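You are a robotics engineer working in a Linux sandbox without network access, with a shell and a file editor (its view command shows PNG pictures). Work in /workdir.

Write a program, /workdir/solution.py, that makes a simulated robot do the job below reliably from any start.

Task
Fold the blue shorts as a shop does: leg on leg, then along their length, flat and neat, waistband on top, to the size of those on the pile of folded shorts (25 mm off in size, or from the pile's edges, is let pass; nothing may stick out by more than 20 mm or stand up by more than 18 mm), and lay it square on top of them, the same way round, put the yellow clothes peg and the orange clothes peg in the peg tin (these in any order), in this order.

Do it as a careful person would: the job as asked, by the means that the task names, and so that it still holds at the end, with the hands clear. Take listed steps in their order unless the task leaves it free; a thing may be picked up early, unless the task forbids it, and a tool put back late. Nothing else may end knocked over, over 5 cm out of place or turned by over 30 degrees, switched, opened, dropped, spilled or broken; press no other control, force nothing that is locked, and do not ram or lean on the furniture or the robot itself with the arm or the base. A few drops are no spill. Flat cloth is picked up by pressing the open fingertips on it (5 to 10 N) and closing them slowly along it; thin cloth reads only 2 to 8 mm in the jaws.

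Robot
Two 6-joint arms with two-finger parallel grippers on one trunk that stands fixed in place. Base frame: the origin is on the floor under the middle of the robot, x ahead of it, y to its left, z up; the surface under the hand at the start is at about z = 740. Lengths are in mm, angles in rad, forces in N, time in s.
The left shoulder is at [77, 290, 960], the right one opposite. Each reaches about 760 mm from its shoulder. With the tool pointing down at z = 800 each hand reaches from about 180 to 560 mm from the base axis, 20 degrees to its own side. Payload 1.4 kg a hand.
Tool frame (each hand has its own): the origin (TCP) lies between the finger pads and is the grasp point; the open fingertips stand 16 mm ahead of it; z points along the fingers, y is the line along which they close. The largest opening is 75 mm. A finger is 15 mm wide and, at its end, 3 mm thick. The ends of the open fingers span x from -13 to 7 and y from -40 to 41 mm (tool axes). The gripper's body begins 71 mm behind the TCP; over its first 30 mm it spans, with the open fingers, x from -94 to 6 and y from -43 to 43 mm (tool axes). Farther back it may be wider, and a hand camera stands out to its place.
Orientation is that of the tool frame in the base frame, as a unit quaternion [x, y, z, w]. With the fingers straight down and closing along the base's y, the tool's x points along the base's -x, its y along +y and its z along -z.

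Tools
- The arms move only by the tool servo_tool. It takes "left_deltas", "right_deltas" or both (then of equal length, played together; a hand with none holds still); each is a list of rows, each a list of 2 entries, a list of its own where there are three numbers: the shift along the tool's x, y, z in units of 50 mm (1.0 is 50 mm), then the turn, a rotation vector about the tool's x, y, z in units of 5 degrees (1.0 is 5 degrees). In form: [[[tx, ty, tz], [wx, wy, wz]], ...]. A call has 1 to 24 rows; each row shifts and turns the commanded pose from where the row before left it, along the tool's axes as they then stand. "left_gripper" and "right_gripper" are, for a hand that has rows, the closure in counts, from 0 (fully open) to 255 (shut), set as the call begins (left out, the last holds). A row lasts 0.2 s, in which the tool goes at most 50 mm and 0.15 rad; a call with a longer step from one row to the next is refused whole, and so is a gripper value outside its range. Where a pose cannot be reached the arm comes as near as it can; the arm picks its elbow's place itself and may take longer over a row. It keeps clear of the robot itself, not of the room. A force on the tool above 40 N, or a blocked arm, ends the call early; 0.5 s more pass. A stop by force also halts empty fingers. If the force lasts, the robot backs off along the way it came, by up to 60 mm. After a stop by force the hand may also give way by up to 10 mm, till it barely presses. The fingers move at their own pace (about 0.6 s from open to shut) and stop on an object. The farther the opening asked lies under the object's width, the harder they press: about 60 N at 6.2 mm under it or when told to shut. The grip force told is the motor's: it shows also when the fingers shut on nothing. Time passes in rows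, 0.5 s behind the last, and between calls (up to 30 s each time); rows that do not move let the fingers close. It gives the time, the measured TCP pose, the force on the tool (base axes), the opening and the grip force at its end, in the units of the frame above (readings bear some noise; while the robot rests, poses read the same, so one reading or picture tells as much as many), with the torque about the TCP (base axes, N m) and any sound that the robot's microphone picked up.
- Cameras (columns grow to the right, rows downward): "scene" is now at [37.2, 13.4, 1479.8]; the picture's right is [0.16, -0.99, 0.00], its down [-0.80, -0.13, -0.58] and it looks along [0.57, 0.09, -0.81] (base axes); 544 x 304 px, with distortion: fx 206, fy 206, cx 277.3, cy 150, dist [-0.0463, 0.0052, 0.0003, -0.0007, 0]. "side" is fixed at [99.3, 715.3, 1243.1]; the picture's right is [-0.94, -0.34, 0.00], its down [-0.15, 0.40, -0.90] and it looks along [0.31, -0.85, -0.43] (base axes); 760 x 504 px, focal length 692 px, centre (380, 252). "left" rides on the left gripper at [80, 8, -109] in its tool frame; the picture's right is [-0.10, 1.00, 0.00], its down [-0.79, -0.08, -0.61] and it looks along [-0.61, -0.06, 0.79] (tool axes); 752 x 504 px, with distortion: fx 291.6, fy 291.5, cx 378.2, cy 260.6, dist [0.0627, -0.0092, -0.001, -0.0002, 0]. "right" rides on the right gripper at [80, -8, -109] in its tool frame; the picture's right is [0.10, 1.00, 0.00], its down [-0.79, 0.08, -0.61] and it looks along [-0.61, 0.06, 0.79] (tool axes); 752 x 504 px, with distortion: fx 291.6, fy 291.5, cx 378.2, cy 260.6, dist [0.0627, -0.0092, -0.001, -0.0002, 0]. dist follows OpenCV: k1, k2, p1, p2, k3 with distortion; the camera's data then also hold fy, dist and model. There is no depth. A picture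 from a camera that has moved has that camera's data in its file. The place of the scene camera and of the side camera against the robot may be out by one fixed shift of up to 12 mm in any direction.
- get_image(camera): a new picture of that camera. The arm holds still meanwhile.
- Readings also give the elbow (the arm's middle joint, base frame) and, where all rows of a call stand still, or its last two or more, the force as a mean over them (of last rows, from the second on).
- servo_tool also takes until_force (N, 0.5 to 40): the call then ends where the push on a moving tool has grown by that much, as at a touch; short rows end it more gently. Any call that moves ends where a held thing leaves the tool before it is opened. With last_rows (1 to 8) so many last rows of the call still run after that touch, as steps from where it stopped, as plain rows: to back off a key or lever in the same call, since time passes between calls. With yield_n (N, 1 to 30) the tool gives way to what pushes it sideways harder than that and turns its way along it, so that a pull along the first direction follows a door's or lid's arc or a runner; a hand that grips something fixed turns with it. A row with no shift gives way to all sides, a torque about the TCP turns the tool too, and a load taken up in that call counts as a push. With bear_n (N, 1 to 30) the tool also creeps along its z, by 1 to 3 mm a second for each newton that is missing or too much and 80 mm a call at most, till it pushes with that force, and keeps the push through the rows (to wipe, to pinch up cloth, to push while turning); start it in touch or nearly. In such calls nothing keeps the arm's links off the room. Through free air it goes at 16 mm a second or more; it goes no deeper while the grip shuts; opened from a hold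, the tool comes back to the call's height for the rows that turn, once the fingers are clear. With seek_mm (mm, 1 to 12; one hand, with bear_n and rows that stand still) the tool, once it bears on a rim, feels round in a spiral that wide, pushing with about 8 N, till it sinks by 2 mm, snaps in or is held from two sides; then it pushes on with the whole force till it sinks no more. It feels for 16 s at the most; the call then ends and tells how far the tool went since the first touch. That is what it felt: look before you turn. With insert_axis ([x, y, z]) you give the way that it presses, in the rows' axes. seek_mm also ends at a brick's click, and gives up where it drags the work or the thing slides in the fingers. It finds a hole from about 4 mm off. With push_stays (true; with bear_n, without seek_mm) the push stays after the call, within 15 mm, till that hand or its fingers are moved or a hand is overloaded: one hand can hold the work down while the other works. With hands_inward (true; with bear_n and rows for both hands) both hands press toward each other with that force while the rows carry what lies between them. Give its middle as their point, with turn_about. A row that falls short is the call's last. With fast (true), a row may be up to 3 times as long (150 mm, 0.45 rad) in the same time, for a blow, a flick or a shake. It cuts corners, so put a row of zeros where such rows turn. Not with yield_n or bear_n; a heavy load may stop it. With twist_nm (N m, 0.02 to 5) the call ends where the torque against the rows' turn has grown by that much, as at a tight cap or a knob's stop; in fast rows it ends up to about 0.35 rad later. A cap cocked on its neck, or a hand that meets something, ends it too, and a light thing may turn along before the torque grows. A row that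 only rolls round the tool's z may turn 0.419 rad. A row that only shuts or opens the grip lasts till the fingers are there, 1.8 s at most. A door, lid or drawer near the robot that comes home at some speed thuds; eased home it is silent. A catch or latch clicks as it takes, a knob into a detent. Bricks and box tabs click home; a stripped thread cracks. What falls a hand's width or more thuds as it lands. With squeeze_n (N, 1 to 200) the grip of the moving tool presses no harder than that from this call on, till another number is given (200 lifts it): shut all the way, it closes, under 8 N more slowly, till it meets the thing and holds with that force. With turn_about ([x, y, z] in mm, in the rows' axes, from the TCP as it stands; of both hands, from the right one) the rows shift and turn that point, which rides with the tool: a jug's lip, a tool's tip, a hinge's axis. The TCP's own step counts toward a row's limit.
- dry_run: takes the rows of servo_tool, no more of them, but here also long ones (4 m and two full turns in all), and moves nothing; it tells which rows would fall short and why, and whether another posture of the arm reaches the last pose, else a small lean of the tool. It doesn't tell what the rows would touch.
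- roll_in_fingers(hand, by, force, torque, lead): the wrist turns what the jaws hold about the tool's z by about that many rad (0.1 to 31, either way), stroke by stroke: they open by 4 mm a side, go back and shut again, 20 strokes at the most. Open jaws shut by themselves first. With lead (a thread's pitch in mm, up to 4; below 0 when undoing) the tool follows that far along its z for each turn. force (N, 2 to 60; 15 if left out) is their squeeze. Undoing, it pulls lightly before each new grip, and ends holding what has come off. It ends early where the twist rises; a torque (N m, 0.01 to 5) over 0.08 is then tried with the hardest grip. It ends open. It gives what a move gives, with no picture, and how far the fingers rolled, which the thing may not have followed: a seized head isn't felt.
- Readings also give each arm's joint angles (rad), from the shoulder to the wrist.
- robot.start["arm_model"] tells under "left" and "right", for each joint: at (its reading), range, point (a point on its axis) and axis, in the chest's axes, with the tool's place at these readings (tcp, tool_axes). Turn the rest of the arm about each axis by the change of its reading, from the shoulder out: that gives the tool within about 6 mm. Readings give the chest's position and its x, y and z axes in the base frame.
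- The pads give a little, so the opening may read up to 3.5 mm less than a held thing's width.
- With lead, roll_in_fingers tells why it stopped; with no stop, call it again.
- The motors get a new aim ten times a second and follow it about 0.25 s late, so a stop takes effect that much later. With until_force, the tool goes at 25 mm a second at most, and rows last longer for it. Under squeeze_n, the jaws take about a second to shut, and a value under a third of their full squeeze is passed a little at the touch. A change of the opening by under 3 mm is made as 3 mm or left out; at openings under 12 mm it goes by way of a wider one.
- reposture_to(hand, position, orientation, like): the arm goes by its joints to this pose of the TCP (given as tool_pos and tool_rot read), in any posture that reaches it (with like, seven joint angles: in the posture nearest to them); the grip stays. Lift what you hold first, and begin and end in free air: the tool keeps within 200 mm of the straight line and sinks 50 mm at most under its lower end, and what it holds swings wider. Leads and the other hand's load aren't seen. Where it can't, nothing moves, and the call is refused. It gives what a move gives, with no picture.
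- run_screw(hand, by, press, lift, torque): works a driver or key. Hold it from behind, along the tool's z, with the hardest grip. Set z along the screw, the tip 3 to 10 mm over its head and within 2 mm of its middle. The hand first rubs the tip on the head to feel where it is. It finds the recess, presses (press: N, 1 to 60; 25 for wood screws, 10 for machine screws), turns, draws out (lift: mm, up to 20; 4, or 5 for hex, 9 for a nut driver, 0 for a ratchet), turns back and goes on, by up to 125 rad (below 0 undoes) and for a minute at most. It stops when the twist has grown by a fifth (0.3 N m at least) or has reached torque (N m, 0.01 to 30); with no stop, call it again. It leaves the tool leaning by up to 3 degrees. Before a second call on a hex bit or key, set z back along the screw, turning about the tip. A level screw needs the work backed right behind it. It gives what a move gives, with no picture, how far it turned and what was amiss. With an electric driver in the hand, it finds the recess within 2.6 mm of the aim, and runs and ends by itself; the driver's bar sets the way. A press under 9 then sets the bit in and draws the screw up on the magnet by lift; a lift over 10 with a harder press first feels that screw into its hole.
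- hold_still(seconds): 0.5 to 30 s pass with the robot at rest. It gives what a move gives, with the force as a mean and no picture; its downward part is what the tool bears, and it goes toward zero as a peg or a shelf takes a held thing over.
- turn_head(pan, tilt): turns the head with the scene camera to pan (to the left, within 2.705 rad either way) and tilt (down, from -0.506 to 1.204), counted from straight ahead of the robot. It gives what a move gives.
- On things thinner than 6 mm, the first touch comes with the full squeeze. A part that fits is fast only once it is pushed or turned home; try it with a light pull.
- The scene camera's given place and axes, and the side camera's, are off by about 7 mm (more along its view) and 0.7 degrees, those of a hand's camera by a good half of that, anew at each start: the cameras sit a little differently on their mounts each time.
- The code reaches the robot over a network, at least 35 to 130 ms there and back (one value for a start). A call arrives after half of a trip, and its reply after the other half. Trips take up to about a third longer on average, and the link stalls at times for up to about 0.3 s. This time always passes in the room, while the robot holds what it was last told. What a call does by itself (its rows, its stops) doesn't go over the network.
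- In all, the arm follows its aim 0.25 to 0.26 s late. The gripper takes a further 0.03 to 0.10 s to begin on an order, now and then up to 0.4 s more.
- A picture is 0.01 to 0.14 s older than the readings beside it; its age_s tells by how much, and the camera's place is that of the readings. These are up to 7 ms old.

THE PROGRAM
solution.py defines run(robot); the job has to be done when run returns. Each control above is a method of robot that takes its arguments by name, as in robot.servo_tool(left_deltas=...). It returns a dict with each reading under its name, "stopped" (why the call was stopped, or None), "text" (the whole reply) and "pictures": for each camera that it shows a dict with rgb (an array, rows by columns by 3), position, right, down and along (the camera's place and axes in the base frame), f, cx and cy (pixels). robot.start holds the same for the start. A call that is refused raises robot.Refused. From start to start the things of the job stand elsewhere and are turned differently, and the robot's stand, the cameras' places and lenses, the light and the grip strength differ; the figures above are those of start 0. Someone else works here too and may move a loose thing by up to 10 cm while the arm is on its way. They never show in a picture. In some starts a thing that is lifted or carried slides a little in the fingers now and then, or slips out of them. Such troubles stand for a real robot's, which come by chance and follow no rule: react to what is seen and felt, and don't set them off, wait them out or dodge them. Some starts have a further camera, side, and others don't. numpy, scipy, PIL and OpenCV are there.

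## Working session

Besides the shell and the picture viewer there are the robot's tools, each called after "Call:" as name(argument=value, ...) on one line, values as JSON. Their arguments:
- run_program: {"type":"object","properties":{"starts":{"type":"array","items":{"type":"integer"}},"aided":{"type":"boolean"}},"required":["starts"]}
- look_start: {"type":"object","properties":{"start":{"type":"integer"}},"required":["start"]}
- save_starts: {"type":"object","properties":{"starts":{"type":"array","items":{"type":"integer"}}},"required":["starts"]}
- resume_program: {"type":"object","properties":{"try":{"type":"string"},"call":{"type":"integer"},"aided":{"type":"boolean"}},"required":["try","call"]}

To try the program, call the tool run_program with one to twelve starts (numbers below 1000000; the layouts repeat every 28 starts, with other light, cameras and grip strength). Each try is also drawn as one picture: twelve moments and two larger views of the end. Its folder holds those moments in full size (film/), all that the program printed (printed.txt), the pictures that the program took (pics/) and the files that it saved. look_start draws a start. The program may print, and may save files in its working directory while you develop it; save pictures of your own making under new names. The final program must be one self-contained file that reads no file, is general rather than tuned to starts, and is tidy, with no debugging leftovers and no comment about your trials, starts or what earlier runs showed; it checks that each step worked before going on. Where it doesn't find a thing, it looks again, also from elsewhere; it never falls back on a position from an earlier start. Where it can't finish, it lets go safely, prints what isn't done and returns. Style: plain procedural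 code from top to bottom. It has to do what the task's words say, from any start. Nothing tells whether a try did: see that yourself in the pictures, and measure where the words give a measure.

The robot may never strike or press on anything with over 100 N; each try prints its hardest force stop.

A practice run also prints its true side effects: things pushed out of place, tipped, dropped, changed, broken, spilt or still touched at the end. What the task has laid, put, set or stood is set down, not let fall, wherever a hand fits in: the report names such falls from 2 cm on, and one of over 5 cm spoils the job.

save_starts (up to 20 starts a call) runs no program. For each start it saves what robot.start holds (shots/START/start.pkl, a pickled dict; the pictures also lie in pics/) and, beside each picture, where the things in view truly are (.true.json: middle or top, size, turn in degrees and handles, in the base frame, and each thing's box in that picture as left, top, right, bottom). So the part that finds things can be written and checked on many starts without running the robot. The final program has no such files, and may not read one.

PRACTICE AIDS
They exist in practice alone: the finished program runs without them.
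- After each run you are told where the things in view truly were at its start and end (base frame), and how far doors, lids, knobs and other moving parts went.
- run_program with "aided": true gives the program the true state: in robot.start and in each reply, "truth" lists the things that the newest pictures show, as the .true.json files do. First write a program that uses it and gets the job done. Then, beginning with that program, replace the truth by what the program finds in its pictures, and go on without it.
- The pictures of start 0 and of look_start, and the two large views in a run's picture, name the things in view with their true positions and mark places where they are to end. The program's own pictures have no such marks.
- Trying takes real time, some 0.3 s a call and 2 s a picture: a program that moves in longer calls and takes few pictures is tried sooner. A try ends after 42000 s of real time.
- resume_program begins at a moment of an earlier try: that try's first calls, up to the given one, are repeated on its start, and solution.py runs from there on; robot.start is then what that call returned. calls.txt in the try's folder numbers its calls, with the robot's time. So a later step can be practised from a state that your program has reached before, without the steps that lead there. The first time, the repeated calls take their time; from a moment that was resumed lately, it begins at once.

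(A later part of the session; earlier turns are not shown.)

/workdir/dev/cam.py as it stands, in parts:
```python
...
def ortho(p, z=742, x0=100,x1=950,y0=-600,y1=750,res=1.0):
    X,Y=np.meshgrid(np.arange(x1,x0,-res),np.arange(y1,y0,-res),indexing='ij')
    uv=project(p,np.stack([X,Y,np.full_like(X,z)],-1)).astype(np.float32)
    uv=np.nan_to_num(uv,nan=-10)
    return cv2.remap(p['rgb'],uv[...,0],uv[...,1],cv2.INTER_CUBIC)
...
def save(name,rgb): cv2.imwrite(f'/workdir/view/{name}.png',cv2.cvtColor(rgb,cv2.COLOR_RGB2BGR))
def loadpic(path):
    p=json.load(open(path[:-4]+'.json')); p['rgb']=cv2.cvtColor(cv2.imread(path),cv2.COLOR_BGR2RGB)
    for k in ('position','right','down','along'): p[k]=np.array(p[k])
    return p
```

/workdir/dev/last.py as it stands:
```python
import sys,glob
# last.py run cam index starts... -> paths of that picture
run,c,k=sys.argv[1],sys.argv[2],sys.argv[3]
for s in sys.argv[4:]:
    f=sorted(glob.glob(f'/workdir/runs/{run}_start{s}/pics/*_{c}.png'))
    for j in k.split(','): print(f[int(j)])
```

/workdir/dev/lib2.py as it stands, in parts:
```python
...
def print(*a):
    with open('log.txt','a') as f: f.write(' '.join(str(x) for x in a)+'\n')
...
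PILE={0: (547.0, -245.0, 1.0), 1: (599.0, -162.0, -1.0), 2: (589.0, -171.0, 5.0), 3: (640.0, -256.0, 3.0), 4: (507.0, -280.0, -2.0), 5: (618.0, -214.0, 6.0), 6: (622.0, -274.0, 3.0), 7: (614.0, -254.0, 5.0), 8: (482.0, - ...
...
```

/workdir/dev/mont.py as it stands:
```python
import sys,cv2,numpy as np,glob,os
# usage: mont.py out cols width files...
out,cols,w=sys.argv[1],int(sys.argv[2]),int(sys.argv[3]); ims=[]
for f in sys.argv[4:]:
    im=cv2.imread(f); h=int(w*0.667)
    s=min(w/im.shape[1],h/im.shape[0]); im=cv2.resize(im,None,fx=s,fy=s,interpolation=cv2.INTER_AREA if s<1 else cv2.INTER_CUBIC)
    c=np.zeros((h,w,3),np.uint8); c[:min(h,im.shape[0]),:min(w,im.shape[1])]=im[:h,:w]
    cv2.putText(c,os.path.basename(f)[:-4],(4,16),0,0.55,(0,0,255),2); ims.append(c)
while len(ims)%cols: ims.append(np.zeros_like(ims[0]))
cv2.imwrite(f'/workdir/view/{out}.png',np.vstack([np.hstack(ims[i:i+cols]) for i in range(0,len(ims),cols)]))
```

```bash
cd /workdir; for s in 0 22 4 8 19 7 3 17 20 26 10 11; do echo "== $s"; grep -E "^start|^close|retry|^hang|truth|STOP|!!|Error|SWING|REP|^far|dragged" runs/012_start$s/log.txt | cut -c1-170 | sed -e 's/   truth top/T/' -e 's/corners//' -e 's/Fz=[-0-9.]* //g' | sed '2d'; done
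```

```text
== 0
start 0 rel1 0 rel2 0 [(0, 35, 'b')]
close t=21.0 | l [292 546 744] d=[-1  3 15] w=3.6
T 774.0  [[266, -65, 742], [283, -54, 774], [729, 67, 757], [741, 66, 748]] neck [733, 253, 756]
close2 t=44.8 | l [485 222 749] d=[25 -7 27] w=8.8 | r [472  20 748] d=[ 6 13 26] w=8.8
hang t=47.2 | l [ 462  230 1037] d=[-10  -1 -13] w=8.0 | r [ 472   20 1032] d=[ -5   9 -18] w=8.2
T 1055.0  [[465, -45, 836], [444, -45, 863], [511, 92, 802], [496, 97, 780]] neck [499, 276, 819]
far 280 ph 90 end [ 440.  -246.9    0. ] F [ 720. -242.    0.]
SWING (0, 35, 'b') hem [-62. -98.] waist [20.  5.] 7 z [741. 753. 749. 744.] w 7.6 6.5 need -115 -39
   REP top 808.0 size None [[223, 313, 782], [201, 308, 770], [281, 173, 789], [289, 175, 775], [263, -12, 784]]
   REP top 803.0 size None [[223, 313, 782], [201, 308, 770], [281, 172, 790], [290, 175, 775], [264, -13, 780]]
   REP top 801.0 size None [[224, 313, 780], [200, 308, 767], [279, 174, 789], [290, 175, 775], [264, -12, 782]]
== 22
start 22 rel1 1 rel2 1 [(100, 35, 'b')]
close t=21.2 | l [295 497 744] d=[ 4  4 15] w=3.2
T 773.0  [[229, -111, 743], [242, -98, 773], [704, -5, 757], [712, -10, 748]] neck [715, 180, 754]
close2 t=46.9 | l [461 161 748] d=[18 -8 26] w=8.5 | r [443 -41 748] d=[ 7 12 26] w=10.4
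hang t=49.2 | l [ 446  170 1040] d=[ -7  -2 -10] w=7.6 | r [ 438  -41 1035] d=[ -6   7 -15] w=10.3
T 1061.0  [[448, -112, 848], [410, -92, 852], [505, 19, 812], [450, 18, 784]] neck [471, 199, 811]
far 260 ph 90 end [ 443.1 -274.7    0. ] F [ 702.9 -265.7    0. ]
SWING (100, 35, 'b') hem [ 33. -28.] waist [121.  96.] 97 z [741. 741. 750. 742.] w 7.0 8.6 need -95 -19
   REP top 812.0 size None [[205, 322, 771], [205, 310, 768], [267, 191, 797], [287, 189, 777], [272, 7, 794]]
   REP top 798.0 size None [[205, 321, 771], [204, 310, 768], [267, 194, 792], [286, 189, 776], [274, 7, 791]]
   REP top 798.0 size None [[206, 321, 771], [204, 310, 769], [267, 194, 792], [286, 189, 776], [274, 7, 791]]
== 4
start 4 rel1 2 rel2 2 [(0, 35, 'b')]
dragged t=8.6 | l [683 206 749] d=[ 6 -6 21] w=74.9
T 756.0  [[239, -78, 744], [257, 512, 745], [739, 405, 745], [725, 10, 749]] neck [737, 206, 743]
close t=29.1 | l [287 526 737] d=[-1  6  8] w=0.0
close t=37.9 | l [292 526 735] d=[-1  7  6] w=0.0
close t=46.4 | l [298 524 737] d=[1 6 8] w=0.0
T 756.0  [[238, -78, 743], [257, 512, 744], [739, 405, 745], [725, 10, 749]] neck [737, 206, 743]
close2 t=73.5 | l [478 193 745] d=[18 -5 23] w=4.7 | r [451 -13 745] d=[ 4 10 23] w=6.2
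retry t=82.1 | l [480 190 745] d=[21 -9 31] w=6.6 | r [451 -13 745] d=[ 4 10 23] w=5.9
hang t=84.7 | l [ 464  199 1035] d=[ -6   0 -15] w=3.9 | r [ 451  -15 1039] d=[ -4   5 -11] w=3.1
T 1056.0  [[424, -79, 862], [325, 238, 742], [493, 286, 741], [484, 34, 789]] neck [471, 205, 799]
far 280 ph 90 end [ 400.1 -276.3    0. ] F [ 679.9 -286.     0. ]
SWING (0, 35, 'b') hem [-92. -79.] waist [ 9. -9.] 32 z [741. 742. 743. 750.] w 3.5 3.1 need -115 -39
   REP top 803.0 size None [[198, 322, 772], [174, -72, 741], [313, 14, 757], [279, 191, 789], [267, 5, 798]]
   REP top 799.0 size None [[198, 322, 773], [174, -72, 741], [312, 15, 753], [278, 192, 788], [269, 3, 796]]
   REP top 799.0 size None [[198, 322, 772], [174, -72, 741], [312, 15, 753], [278, 192, 788], [269, 3, 796]]
== 8
start 8 rel1 3 rel2 0 [(0, 35, 'b')]
dragged t=9.7 | l [688 205 753] d=[ 8 -8 25] w=75.0
T 758.0  [[269, -86, 743], [253, 485, 744], [741, 409, 745], [754, 14, 749]] neck [754, 210, 743]
close t=33.7 | l [311 519 742] d=[ 0  7 13] w=0.0
close t=44.2 | l [314 515 742] d=[ 2 -2 13] w=0.0
close t=56.1 | l [320 517 742] d=[ 2  2 13] w=0.0
T 756.0  [[228, -85, 743], [255, 487, 742], [738, 385, 745], [717, -10, 749]] neck [731, 186, 743]
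close2 t=87.0 | l [472 179 746] d=[15 -6 24] w=6.3 | r [442 -26 746] d=[ 5  9 24] w=8.4
hang t=89.9 | l [ 462  186 1039] d=[ -5   0 -11] w=5.9 | r [ 441  -28 1036] d=[ -5   5 -14] w=2.9
T 1049.0  [[381, -31, 858], [318, 216, 742], [521, 290, 741], [488, 12, 783]] neck [545, 178, 792]
far 280 ph 80 end [ 375.  -277.1    0. ] F [ 655. -282.    0.]
SWING (0, 35, 'b') hem [ -93. -119.] waist [112.  24.] -22 z [743. 742. 744. 749.] w 4.0 2.9 need -115 -39
   REP top 802.0 size None [[207, 294, 765], [144, -88, 742], [336, -124, 746], [288, 209, 780], [292, 24, 770]]
   !! right hand out of reach, approached as far as the arm can: row 5 (row 5: joint 3 at its end (1 is at the shoulder); short by 13.0 mm and 0.0 rad)
   REP top 798.0 size None [[207, 294, 765], [145, -88, 742], [337, -124, 745], [288, 209, 778], [294, 23, 770]]
   REP top 798.0 size None [[206, 296, 765], [145, -88, 742], [337, -124, 745], [288, 210, 777], [294, 23, 770]]
== 19
start 19 rel1 0 rel2 1 [(120, 35, 'b')]
close t=20.0 | l [290 548 744] d=[-3  8 15] w=0.0
close t=28.7 | l [295 546 744] d=[ 4  3 15] w=0.0
close t=37.1 | l [302 547 744] d=[ 2  6 15] w=3.4
T 775.0  [[266, -66, 743], [307, -35, 775], [739, 86, 753], [743, 64, 748]] neck [735, 259, 745]
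close2 t=60.5 | l [471 223 744] d=[ 6 -7 22] w=7.7 | r [476  18 752] d=[ 8 14 30] w=4.6
retry t=68.5 | l [471 223 744] d=[ 6 -7 22] w=7.4 | r [475  18 751] d=[ 7 15 37] w=8.6
hang t=71.1 | l [ 464  227 1037] d=[ -9  -2 -13] w=7.0 | r [ 476   17 1035] d=[ -1   8 -15] w=6.7
T 1065.0  [[463, -36, 825], [438, -13, 849], [503, 103, 795], [487, 72, 781]] neck [516, 251, 804]
far 190 ph 90 end [ 523.1 -229.3    0. ] F [ 712.9 -235.9    0. ]
SWING (120, 35, 'b') hem [113.  31.] waist [144.  64.] 100 z [742. 741. 744. 743.] w 6.7 6.5 need -25 51
   REP top 823.0 size None [[230, 290, 778], [222, 270, 772], [283, 168, 786], [285, 188, 764], [285, -1, 780]]
   REP top 798.0 size None [[230, 290, 776], [222, 271, 772], [283, 169, 785], [285, 188, 764], [286, -1, 777]]
   REP top 798.0 size None [[231, 290, 774], [222, 271, 772], [283, 168, 785], [285, 188, 764], [286, -1, 777]]
== 7
start 7 rel1 1 rel2 2 [(160, 35, 'b')]
close t=21.6 | l [297 497 745] d=[ 6  5 16] w=3.5
T 769.0  [[244, -108, 742], [284, -100, 765], [719, 4, 757], [727, 1, 748]] neck [727, 188, 756]
close2 t=45.9 | l [477 168 752] d=[ 26 -10  30] w=9.8 | r [455 -33 746] d=[10 11 24] w=6.6
hang t=48.5 | l [ 457  174 1039] d=[ -7  -5 -11] w=9.4 | r [ 453  -34 1031] d=[ -5   8 -19] w=6.3
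T 1052.0  [[455, -111, 853], [424, -88, 861], [521, 20, 801], [504, 23, 780]] neck [560, 179, 816]
far 215 ph 90 end [ 507.4 -263.3    0. ] F [ 721.6 -244.6    0. ]
SWING (160, 35, 'b') hem [ 16. -28.] waist [139.  57.] 135 z [742. 742. 742. 746.] w 9.4 5.9 need -50 26
   REP top 812.0 size None [[199, 322, 776], [196, 313, 768], [280, 184, 792], [288, 179, 762], [275, -3, 791]]
   REP top 803.0 size None [[199, 321, 776], [196, 313, 767], [281, 185, 791], [288, 178, 761], [275, -4, 789]]
   REP top 802.0 size None [[200, 322, 775], [196, 313, 769], [281, 185, 791], [288, 179, 761], [275, -4, 789]]
== 3
start 3 rel1 2 rel2 0 [(240, 30, 'b'), (160, 30, 'f')]
close t=21.9 | l [293 496 743] d=[ 4  3 14] w=3.4
T 773.0  [[249, -109, 743], [275, -96, 773], [722, 12, 756], [731, 3, 748]] neck [731, 195, 751]
close2 t=46.0 | l [475 168 749] d=[ 16 -12  27] w=7.3 | r [468 -33 751] d=[11 11 29] w=7.0
hang t=48.4 | l [ 462  174 1038] d=[ -5  -4 -12] w=7.0 | r [ 456  -33 1037] d=[ -6   8 -13] w=6.5
T 1041.0  [[431, -86, 817], [416, -76, 834], [482, 17, 790], [453, 12, 773]] neck [492, 190, 783]
far 180 ph 90 end [ 533.1 -261.6    0. ] F [ 712.9 -252.2    0. ]
SWING (240, 30, 'b') hem [75. 35.] waist [50. 22.] 34 z [741. 754. 776. 781.] w 6.5 6.5 need -15 61
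SWING (160, 30, 'f') hem [22. 27.] waist [42.  9.] 50 z [741. 764. 776. 784.] w 6.5 6.2 need -15 61
   REP top 813.0 size None [[253, 272, 763], [239, 262, 763], [268, 171, 775], [210, 163, 773], [271, -9, 782]]
   !! left hand out of reach, approached as far as the arm can: row 1 (row 1: the arm can't take that pose from this posture; short by 0.0 mm and 0.07 rad)
   REP top 812.0 size None [[253, 272, 764], [238, 262, 763], [268, 172, 776], [210, 163, 773], [271, -9, 779]]
   REP top 812.0 size None [[253, 272, 764], [238, 262, 762], [268, 172, 776], [210, 163, 773], [271, -9, 779]]
== 17
start 17 rel1 3 rel2 1 [(160, 20, 'g'), (240, 30, 'f')]
close t=21.8 | l [293 496 744] d=[ 0  6 15] w=4.3
T 771.0  [[209, -108, 742], [216, -96, 770], [685, -18, 757], [696, -18, 748]] neck [704, 168, 756]
close2 t=50.9 | l [454 161 746] d=[26 -3 24] w=7.9 | r [428 -39 748] d=[11 13 26] w=7.6
hang t=53.4 | l [ 434  170 1040] d=[ -6   0 -10] w=7.9 | r [ 419  -42 1032] d=[ -6   8 -18] w=7.2
T 1058.0  [[435, -115, 845], [401, -94, 837], [501, 0, 822], [476, 10, 782]] neck [532, 165, 823]
far 185 ph 90 end [ 515.1 -283.6    0. ] F [ 699.9 -273.9    0. ]
SWING (160, 20, 'g') hem [66.  0.] waist [ 48. -32.] 62 z [742. 755. 773. 782.] w 7.2 6.8 need -20 56
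SWING (240, 30, 'f') hem [114. 110.] waist [172.  56.] 140 z [752. 741. 746. 750.] w 7.2 6.8 need -20 56
   REP top 809.0 size None [[213, 308, 789], [224, 295, 770], [265, 207, 782], [288, 175, 758], [279, 23, 794]]
   !! left hand out of reach, approached as far as the arm can: row 1 (row 1: the arm can't take that pose from this posture; short by 0.0 mm and 0.07 rad)
   REP top 804.0 size None [[213, 307, 789], [224, 295, 771], [265, 205, 782], [287, 175, 758], [278, 21, 794]]
   REP top 803.0 size None [[213, 307, 789], [224, 295, 771], [265, 205, 782], [287, 175, 758], [278, 21, 794]]
== 20
start 20 rel1 0 rel2 2 [(240, 30, 'g'), (160, 20, 'b')]
close t=21.1 | l [297 547 747] d=[ 5  6 18] w=6.6
T 773.0  [[265, -63, 742], [278, -62, 771], [731, 58, 757], [741, 68, 748]] neck [732, 248, 761]
close2 t=45.1 | l [494 227 750] d=[33 -3 28] w=8.2 | r [476  21 750] d=[10 12 28] w=6.2
hang t=48.0 | l [ 465  231 1038] d=[ -7  -2 -12] w=7.4 | r [ 473   19 1033] d=[ -2   6 -17] w=5.5
T 1054.0  [[461, -53, 824], [410, -23, 852], [514, 79, 799], [488, 86, 778]] neck [523, 253, 812]
far 150 ph 90 end [ 555.4 -224.7    0. ] F [ 704.8 -237.7    0. ]
SWING (240, 30, 'g') hem [ 8. 12.] waist [32. -1.] 91 z [777. 783. 773. 778.] w 7.0 5.5 need 15 91
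SWING (160, 20, 'b') hem [25. 26.] waist [54. 11.] 103 z [772. 776. 773. 778.] w 7.0 5.1 need 15 91
   REP top 811.0 size None [[185, 293, 773], [171, 298, 773], [232, 151, 773], [186, 141, 773], [271, -2, 785]]
   REP top 811.0 size None [[184, 293, 773], [170, 298, 773], [231, 151, 773], [185, 141, 774], [271, -2, 785]]
   REP top 810.0 size None [[184, 293, 773], [170, 295, 773], [231, 151, 773], [185, 141, 774], [271, -2, 785]]
== 26
start 26 rel1 1 rel2 0 [(160, 30, 'f'), (240, 30, 'b')]
close t=20.5 | l [350 448 747] d=[10  4 18] w=6.3
T 776.0  [[288, -182, 742], [318, -162, 776], [757, -38, 754], [764, -56, 748]] neck [757, 139, 747]
close2 t=44.5 | l [507 101 753] d=[ 19 -10  31] w=9.1 | r [ 497 -102  746] d=[ 9  9 24] w=7.0
hang t=46.9 | l [ 492  108 1036] d=[ -6  -4 -14] w=8.4 | r [ 492 -104 1036] d=[ -8   4 -14] w=6.6
T 1057.0  [[472, -177, 853], [462, -167, 865], [521, -45, 797], [486, -53, 778]] neck [511, 130, 791]
far 145 ph 90 end [ 507.  -319.1    0. ] F [ 652.  -321.7    0. ]
SWING (160, 30, 'f') hem [75. 51.] waist [ 19. -18.] 29 z [741. 741. 773. 780.] w 7.7 6.6 need 20 96
SWING (240, 30, 'b') hem [43. 52.] waist [55. 19.] 78 z [741. 741. 773. 780.] w 7.7 6.3 need 20 96
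   REP top 813.0 size None [[209, 310, 761], [206, 294, 771], [231, 155, 773], [189, 161, 773], [258, -12, 777]]
   REP top 813.0 size None [[209, 311, 761], [206, 294, 771], [232, 155, 773], [189, 161, 773], [259, -11, 773]]
   REP top 813.0 size None [[211, 312, 762], [206, 294, 771], [233, 156, 773], [189, 161, 773], [259, -12, 774]]
== 10
start 10 rel1 2 rel2 1 [(160, 20, 'b'), (240, 30, 'f')]
close t=21.2 | l [342 450 743] d=[ 3  7 14] w=0.0
close t=30.0 | l [352 450 744] d=[ 9  6 15] w=3.6
T 775.0  [[316, -178, 742], [338, -161, 775], [779, -18, 754], [790, -36, 748]] neck [775, 158, 749]
close2 t=56.2 | l [518 115 745] d=[ 12 -11  23] w=6.6 | r [518 -92 743] d=[ 0  9 21] w=2.0
retry t=65.2 | l [518 115 745] d=[ 12 -11  23] w=6.8 | r [527 -92 742] d=[ 8 10 28] w=2.0
retry t=73.0 | l [518 115 745] d=[ 12 -11  23] w=6.6 | r [535 -90 742] d=[17 12 36] w=4.8
hang t=75.6 | l [ 509  119 1036] d=[ -6  -3 -14] w=6.3 | r [ 521  -89 1038] d=[ -4   9 -12] w=4.8
T 1066.0  [[440, -4, 741], [501, -150, 886], [599, -41, 830], [556, 122, 741]] neck [574, 149, 804]
far 100 ph 90 end [ 576.1 -310.6    0. ] F [ 676.  -305.4    0. ]
SWING (160, 20, 'b') hem [-167.   29.] waist [ 80. -65.] 49 z [755. 774. 773. 748.] w 5.8 4.6 need 65 141
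SWING (240, 30, 'f') hem [-113.   39.] waist [96. 18.] 128 z [784. 773. 773. 749.] w 5.8 4.4 need 65 141
   REP top 824.0 size None [[11, 43, 775], [149, 278, 773], [224, 173, 774], [148, -56, 748], [251, -13, 777]]
   REP top 825.0 size None [[11, 42, 773], [149, 278, 774], [212, 172, 775], [149, -55, 748], [256, -11, 777]]
   REP top 825.0 size None [[11, 42, 773], [149, 278, 774], [212, 172, 775], [149, -55, 748], [256, -11, 777]]
== 11
start 11 rel1 3 rel2 2 [(240, 30, 'f'), (240, 30, 'b')]
close t=22.0 | l [352 449 748] d=[13  4 19] w=5.5
T 773.0  [[272, -179, 743], [288, -148, 773], [749, -42, 752], [754, -68, 749]] neck [754, 128, 745]
close2 t=51.3 | l [502  97 754] d=[ 21 -12  32] w=8.4 | r [ 484 -104  747] d=[ 9 10 25] w=8.7
hang t=54.0 | l [ 486  104 1040] d=[ -5  -4 -10] w=7.8 | r [ 481 -107 1034] d=[ -4   5 -16] w=7.8
T 1052.0  [[502, -189, 855], [487, -158, 855], [552, -57, 804], [541, -68, 784]] neck [556, 115, 788]
far 85 ph 90 end [ 552.1 -332.4    0. ] F [ 637.  -336.8    0. ]
SWING (240, 30, 'f') hem [93. 49.] waist [-18. -61.] -43 z [773. 773. 773. 782.] w 7.2 7.5 need 80 156
SWING (240, 30, 'b') hem [96. 78.] waist [40. -4.] 16 z [756. 773. 773. 781.] w 7.0 7.5 need 80 156
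   REP top 818.0 size None [[207, 309, 762], [194, 289, 774], [156, 174, 773], [112, 182, 778], [133, -5, 776]]
   REP top 815.0 size None [[206, 310, 761], [194, 289, 774], [155, 173, 773], [112, 181, 778], [132, -6, 776]]
   REP top 815.0 size None [[207, 312, 762], [194, 289, 773], [155, 173, 773], [112, 181, 778], [132, -6, 776]]
```

```bash
cd /workdir/dev; cat > fin.py <<'E'
import sys,glob,numpy as np,cv2
from cam import *
# fin.py out run cam idx cols res starts... : top views round the pile
src=open('lib2.py').read(); PILE=eval(src[src.index('PILE={')+5:].split('\n')[0])
out,run,c,idx,cols,res=sys.argv[1:7]; cols=int(cols); res=float(res); ims=[]
for s in sys.argv[7:]:
  for k in idx.split(','):
    f=sorted(glob.glob(f'/workdir/runs/{run}_start{s}/pics/*_{c}.png'))[int(k)]; x,y,_=PILE.get(int(s)%28,(600,-170,0))
    im=ortho(loadpic(f),778,x-200,x+200,y-210,y+230,res); cv2.putText(im,s,(4,16),0,0.6,(255,255,0),2); ims.append(im)
while len(ims)%cols: ims.append(np.zeros_like(ims[0]))
save(out,np.vstack([np.hstack(ims[i:i+cols]) for i in range(0,len(ims),cols)]))
E
python3 fin.py a 012 scene -1 5 1.4 0 22 19 7 17 3 20 26 10 11;  python3 mont.py b 3 520 $(python3 last.py 012 right -1 0 22 19 7 17 26)
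```

```text
(no output)
```

View /workdir/view/a.png

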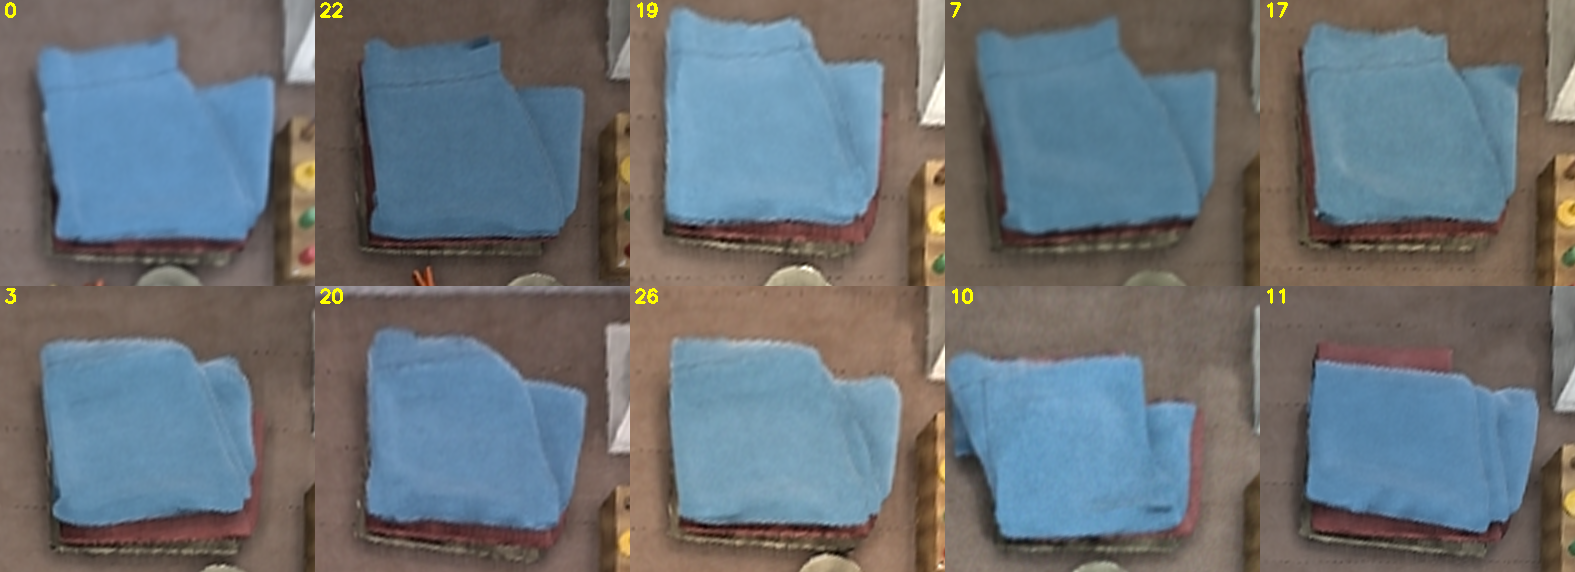

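View /workdir/view/b.png

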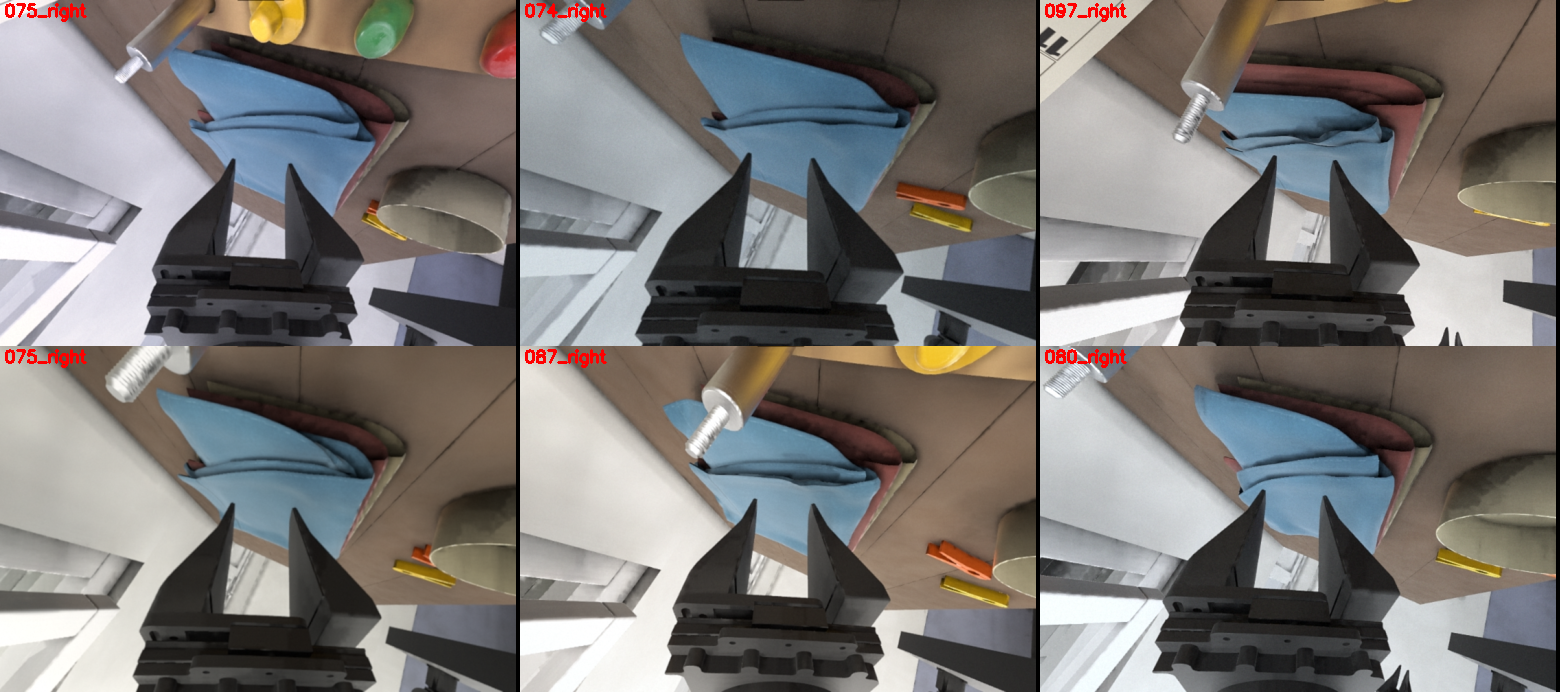

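```bash
cd /workdir; ls runs/012_start22 runs/012_start22/film runs/012_start22/pics | tr '\n' ' '; python3 -c "
import cv2
im=cv2.imread('runs/012_start22/film.png'); print(im.shape)"
```

```text
runs/012_start22: calls.txt film film.png log.txt pics printed.txt solution.py  runs/012_start22/film: 00_0s.png 01_9s.png 02_14s.png 03_27s.png 04_36s.png 05_49s.png 06_56s.png 07_61s.png 08_67s.png 09_74s.png 10_80s.png 11_84s.png  runs/012_start22/pics: 000_left.json 000_left.png 000_right.json 000_right.png 000_scene.json 000_scene.png 000_side.json 000_side.png 003_scene.json 003_scene.png 007_left.json 007_left.png 008_right.json 008_right.png 013_left.json 013_left.png 014_right.json 014_right.png 030_left.json 030_left.png 032_scene.json 032_scene.png 041_scene.json 041_scene.png 047_scene.json 047_scene.png 053_scene.json 053_scene.png 059_right.json 059_right.png 061_scene.json 061_scene.png 074_right.json 074_right.png 076_scene.json 076_scene.png (1000, 1280, 3)
```

View /workdir/runs/012_start22/film.png

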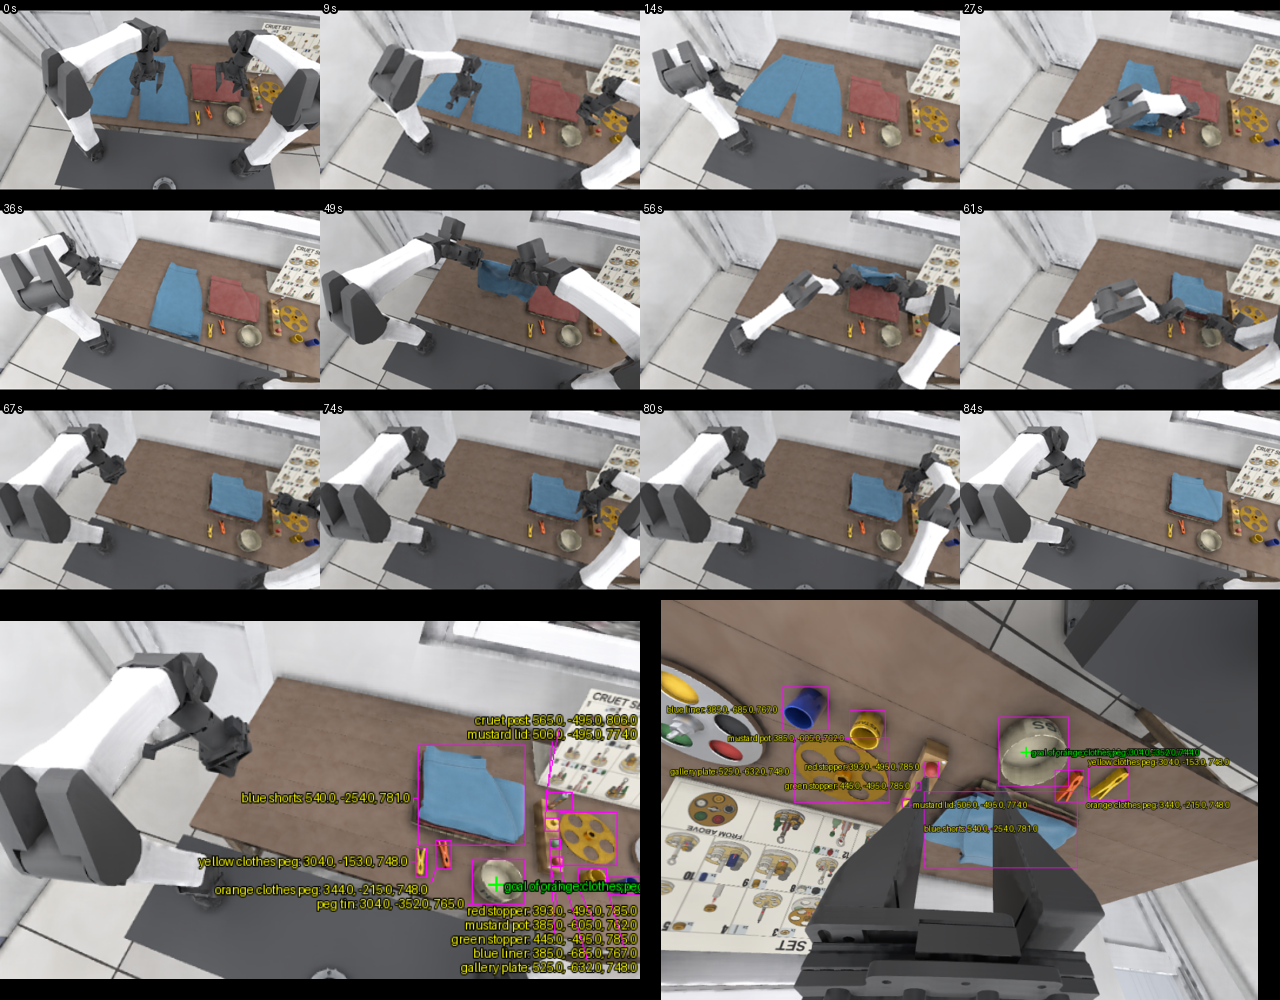

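```bash
cd /workdir; for s in 0 22 19 7 3 17 20 26 10 11; do grep -B1 -E "^close2" runs/012_start$s/log.txt | cut -c1-150; done; grep -E "^(ready|near|down|pat)" runs/012_start{0,7,11}/log.txt | cut -d: -f2 | cut -c1-150; cat runs/012_start22/calls.txt | cut -c1-110 | sed -n '1,12p;50,62p'
```

```text
press t=38.5 | l [472 225 748] d=[11 -4 26] Fz=11.0 w=74.5 | r [469  16 749] d=[ 2  9 27] Fz=7.9 w=75.0
close2 t=44.8 | l [485 222 749] d=[25 -7 27] Fz=10.0 w=8.8 | r [472  20 748] d=[ 6 13 26] Fz=6.1 w=8.8
press t=40.4 | l [452 168 747] d=[ 9 -1 25] Fz=10.3 w=74.5 | r [436 -43 748] d=[ 0 10 26] Fz=8.4 w=75.1
close2 t=46.9 | l [461 161 748] d=[18 -8 26] Fz=8.1 w=8.5 | r [443 -41 748] d=[ 7 12 26] Fz=7.9 w=10.4
press t=54.9 | l [467 228 745] d=[ 1 -1 23] Fz=10.3 w=74.9 | r [470  14 752] d=[ 1 11 30] Fz=6.4 w=74.9
close2 t=60.5 | l [471 223 744] d=[ 6 -7 22] Fz=9.0 w=7.7 | r [476  18 752] d=[ 8 14 30] Fz=7.8 w=4.6
press t=39.8 | l [463 174 750] d=[12 -4 28] Fz=11.0 w=74.2 | r [451 -39 747] d=[ 6  5 25] Fz=8.7 w=74.9
close2 t=45.9 | l [477 168 752] d=[ 26 -10  30] Fz=9.1 w=9.8 | r [455 -33 746] d=[10 11 24] Fz=7.2 w=6.6
press t=40.4 | l [464 174 749] d=[ 6 -6 27] Fz=11.2 w=74.4 | r [453 -36 751] d=[-3  8 29] Fz=11.0 w=74.6
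close2 t=46.0 | l [475 168 749] d=[ 16 -12  27] Fz=8.6 w=7.3 | r [468 -33 751] d=[11 11 29] Fz=9.3 w=7.0
press t=44.5 | l [442 167 747] d=[14  3 25] Fz=11.1 w=74.9 | r [419 -45 748] d=[ 3  7 26] Fz=10.4 w=74.9
close2 t=50.9 | l [454 161 746] d=[26 -3 24] Fz=8.4 w=7.9 | r [428 -39 748] d=[11 13 26] Fz=9.4 w=7.6
press t=38.8 | l [471 232 748] d=[11  1 26] Fz=11.1 w=74.9 | r [469  19 750] d=[ 3 10 28] Fz=7.3 w=74.9
close2 t=45.1 | l [494 227 750] d=[33 -3 28] Fz=8.6 w=8.2 | r [476  21 750] d=[10 12 28] Fz=7.3 w=6.2
press t=38.2 | l [495 108 751] d=[ 7 -4 29] Fz=8.7 w=74.5 | r [ 494 -105  747] d=[ 7  6 25] Fz=8.8 w=74.9
close2 t=44.5 | l [507 101 753] d=[ 19 -10  31] Fz=9.1 w=9.1 | r [ 497 -102  746] d=[ 9  9 24] Fz=7.4 w=7.0
press t=48.8 | l [511 118 746] d=[ 5 -8 24] Fz=7.2 w=75.0 | r [517 -94 745] d=[-2  8 23] Fz=8.1 w=75.0
close2 t=56.2 | l [518 115 745] d=[ 12 -11  23] Fz=5.2 w=6.6 | r [518 -92 743] d=[ 0  9 21] Fz=5.8 w=2.0
press t=44.8 | l [490 103 753] d=[ 9 -6 31] Fz=9.6 w=74.8 | r [ 481 -108  747] d=[ 6  7 25] Fz=9.7 w=75.1
close2 t=51.3 | l [502  97 754] d=[ 21 -12  32] Fz=8.3 w=8.4 | r [ 484 -104  747] d=[ 9 10 25] Fz=9.2 w=8.7
ready t=52.4 | l [ 709 -114 1043] d=[ -9 -11 -18] Fz=0.8 w=7.6 | r [ 715 -320 1049] d=[ -6  17 -21] Fz=-0.5 w=6.5
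near t=58.4 | l [ 453 -122  812] d=[ -1 -22  24] Fz=2.5 w=7.3 | r [ 454 -330  790] d=[-4 18 -4] Fz=3.0 w=5.7
down t=60.2 | l [ 441 -121  798] d=[  8 -31  40] Fz=2.9 w=7.3 | r [ 445 -330  788] d=[ 8 21  8] Fz=4.8 w=5.7
pat t=74.8 | r [ 422 -123  784] d=[-2  4 19] Fz=7.4 w=39.7
pat t=78.3 | r [ 428 -339  778] d=[ 0 -2 13] Fz=6.5 w=39.7
pat t=81.7 | r [ 598 -368  781] d=[ 3  1 16] Fz=2.5 w=39.7
ready t=53.3 | l [ 541 -132 1059] d=[ -9 -11  -3] Fz=1.3 w=9.4 | r [ 559 -339 1048] d=[-11  16 -22] Fz=-2.4 w=6.3
near t=58.7 | l [ 511 -136  808] d=[ -1 -18  11] Fz=-1.5 w=9.1 | r [ 526 -343  799] d=[-9 23 -5] Fz=1.8 w=5.9
down t=60.5 | l [ 498 -137  801] d=[  6 -27  32] Fz=0.7 w=9.1 | r [ 516 -345  786] d=[ 1 27  4] Fz=3.0 w=5.9
pat t=70.8 | r [ 484 -141  783] d=[ 0  4 18] Fz=4.6 w=39.9
pat t=74.5 | r [ 502 -357  782] d=[ 0 -3 17] Fz=5.4 w=39.9
pat t=78.2 | r [ 671 -379  781] d=[ 2 -4 16] Fz=3.0 w=39.9
ready t=58.7 | l [ 392 -196 1042] d=[-13 -12  -2] Fz=0.8 w=7.5 | r [ 386 -404 1037] d=[ -7  11 -11] Fz=0.9 w=7.8
ready t=66.0 | l [ 393 -196 1054] d=[-11 -21  -8] Fz=1.5 w=7.2 | r [ 389 -406 1047] d=[ -4  14 -18] Fz=-4.5 w=7.5
near t=70.8 | l [ 572 -206  812] d=[ -3 -24  42] Fz=5.1 w=6.7 | r [ 561 -416  795] d=[ 2 20  2] Fz=1.5 w=7.5
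down t=72.7 | l [ 562 -205  810] d=[ 13 -33  55] Fz=1.5 w=7.0 | r [ 548 -416  786] d=[10 21  9] Fz=3.0 w=7.5
pat t=83.2 | r [ 545 -208  783] d=[ 0  4 18] Fz=3.6 w=39.4
pat t=86.9 | r [ 534 -424  780] d=[ 0 -3 15] Fz=3.2 w=39.4
pat t=90.6 | r [ 701 -468  786] d=[ 4 -3 21] Fz=3.2 w=39.4
1 1.2 s turn_head
2 2.7 s servo_tool
3 2.8 s get_image
4 4.6 s servo_tool
5 6.1 s servo_tool
6 7.1 s servo_tool
7 7.1 s get_image
8 7.2 s get_image
9 9.0 s servo_tool
10 10.9 s servo_tool
11 11.9 s servo_tool
12 11.9 s get_image
50 67.2 s get_image
51 68.8 s servo_tool
52 68.8 s get_image
53 70.4 s servo_tool
54 71.8 s servo_tool
55 72.8 s servo_tool
56 74.0 s servo_tool
57 75.4 s servo_tool
58 76.4 s servo_tool
59 77.5 s servo_tool
60 78.8 s servo_tool
61 79.8 s servo_tool
62 81.6 s servo_tool
```

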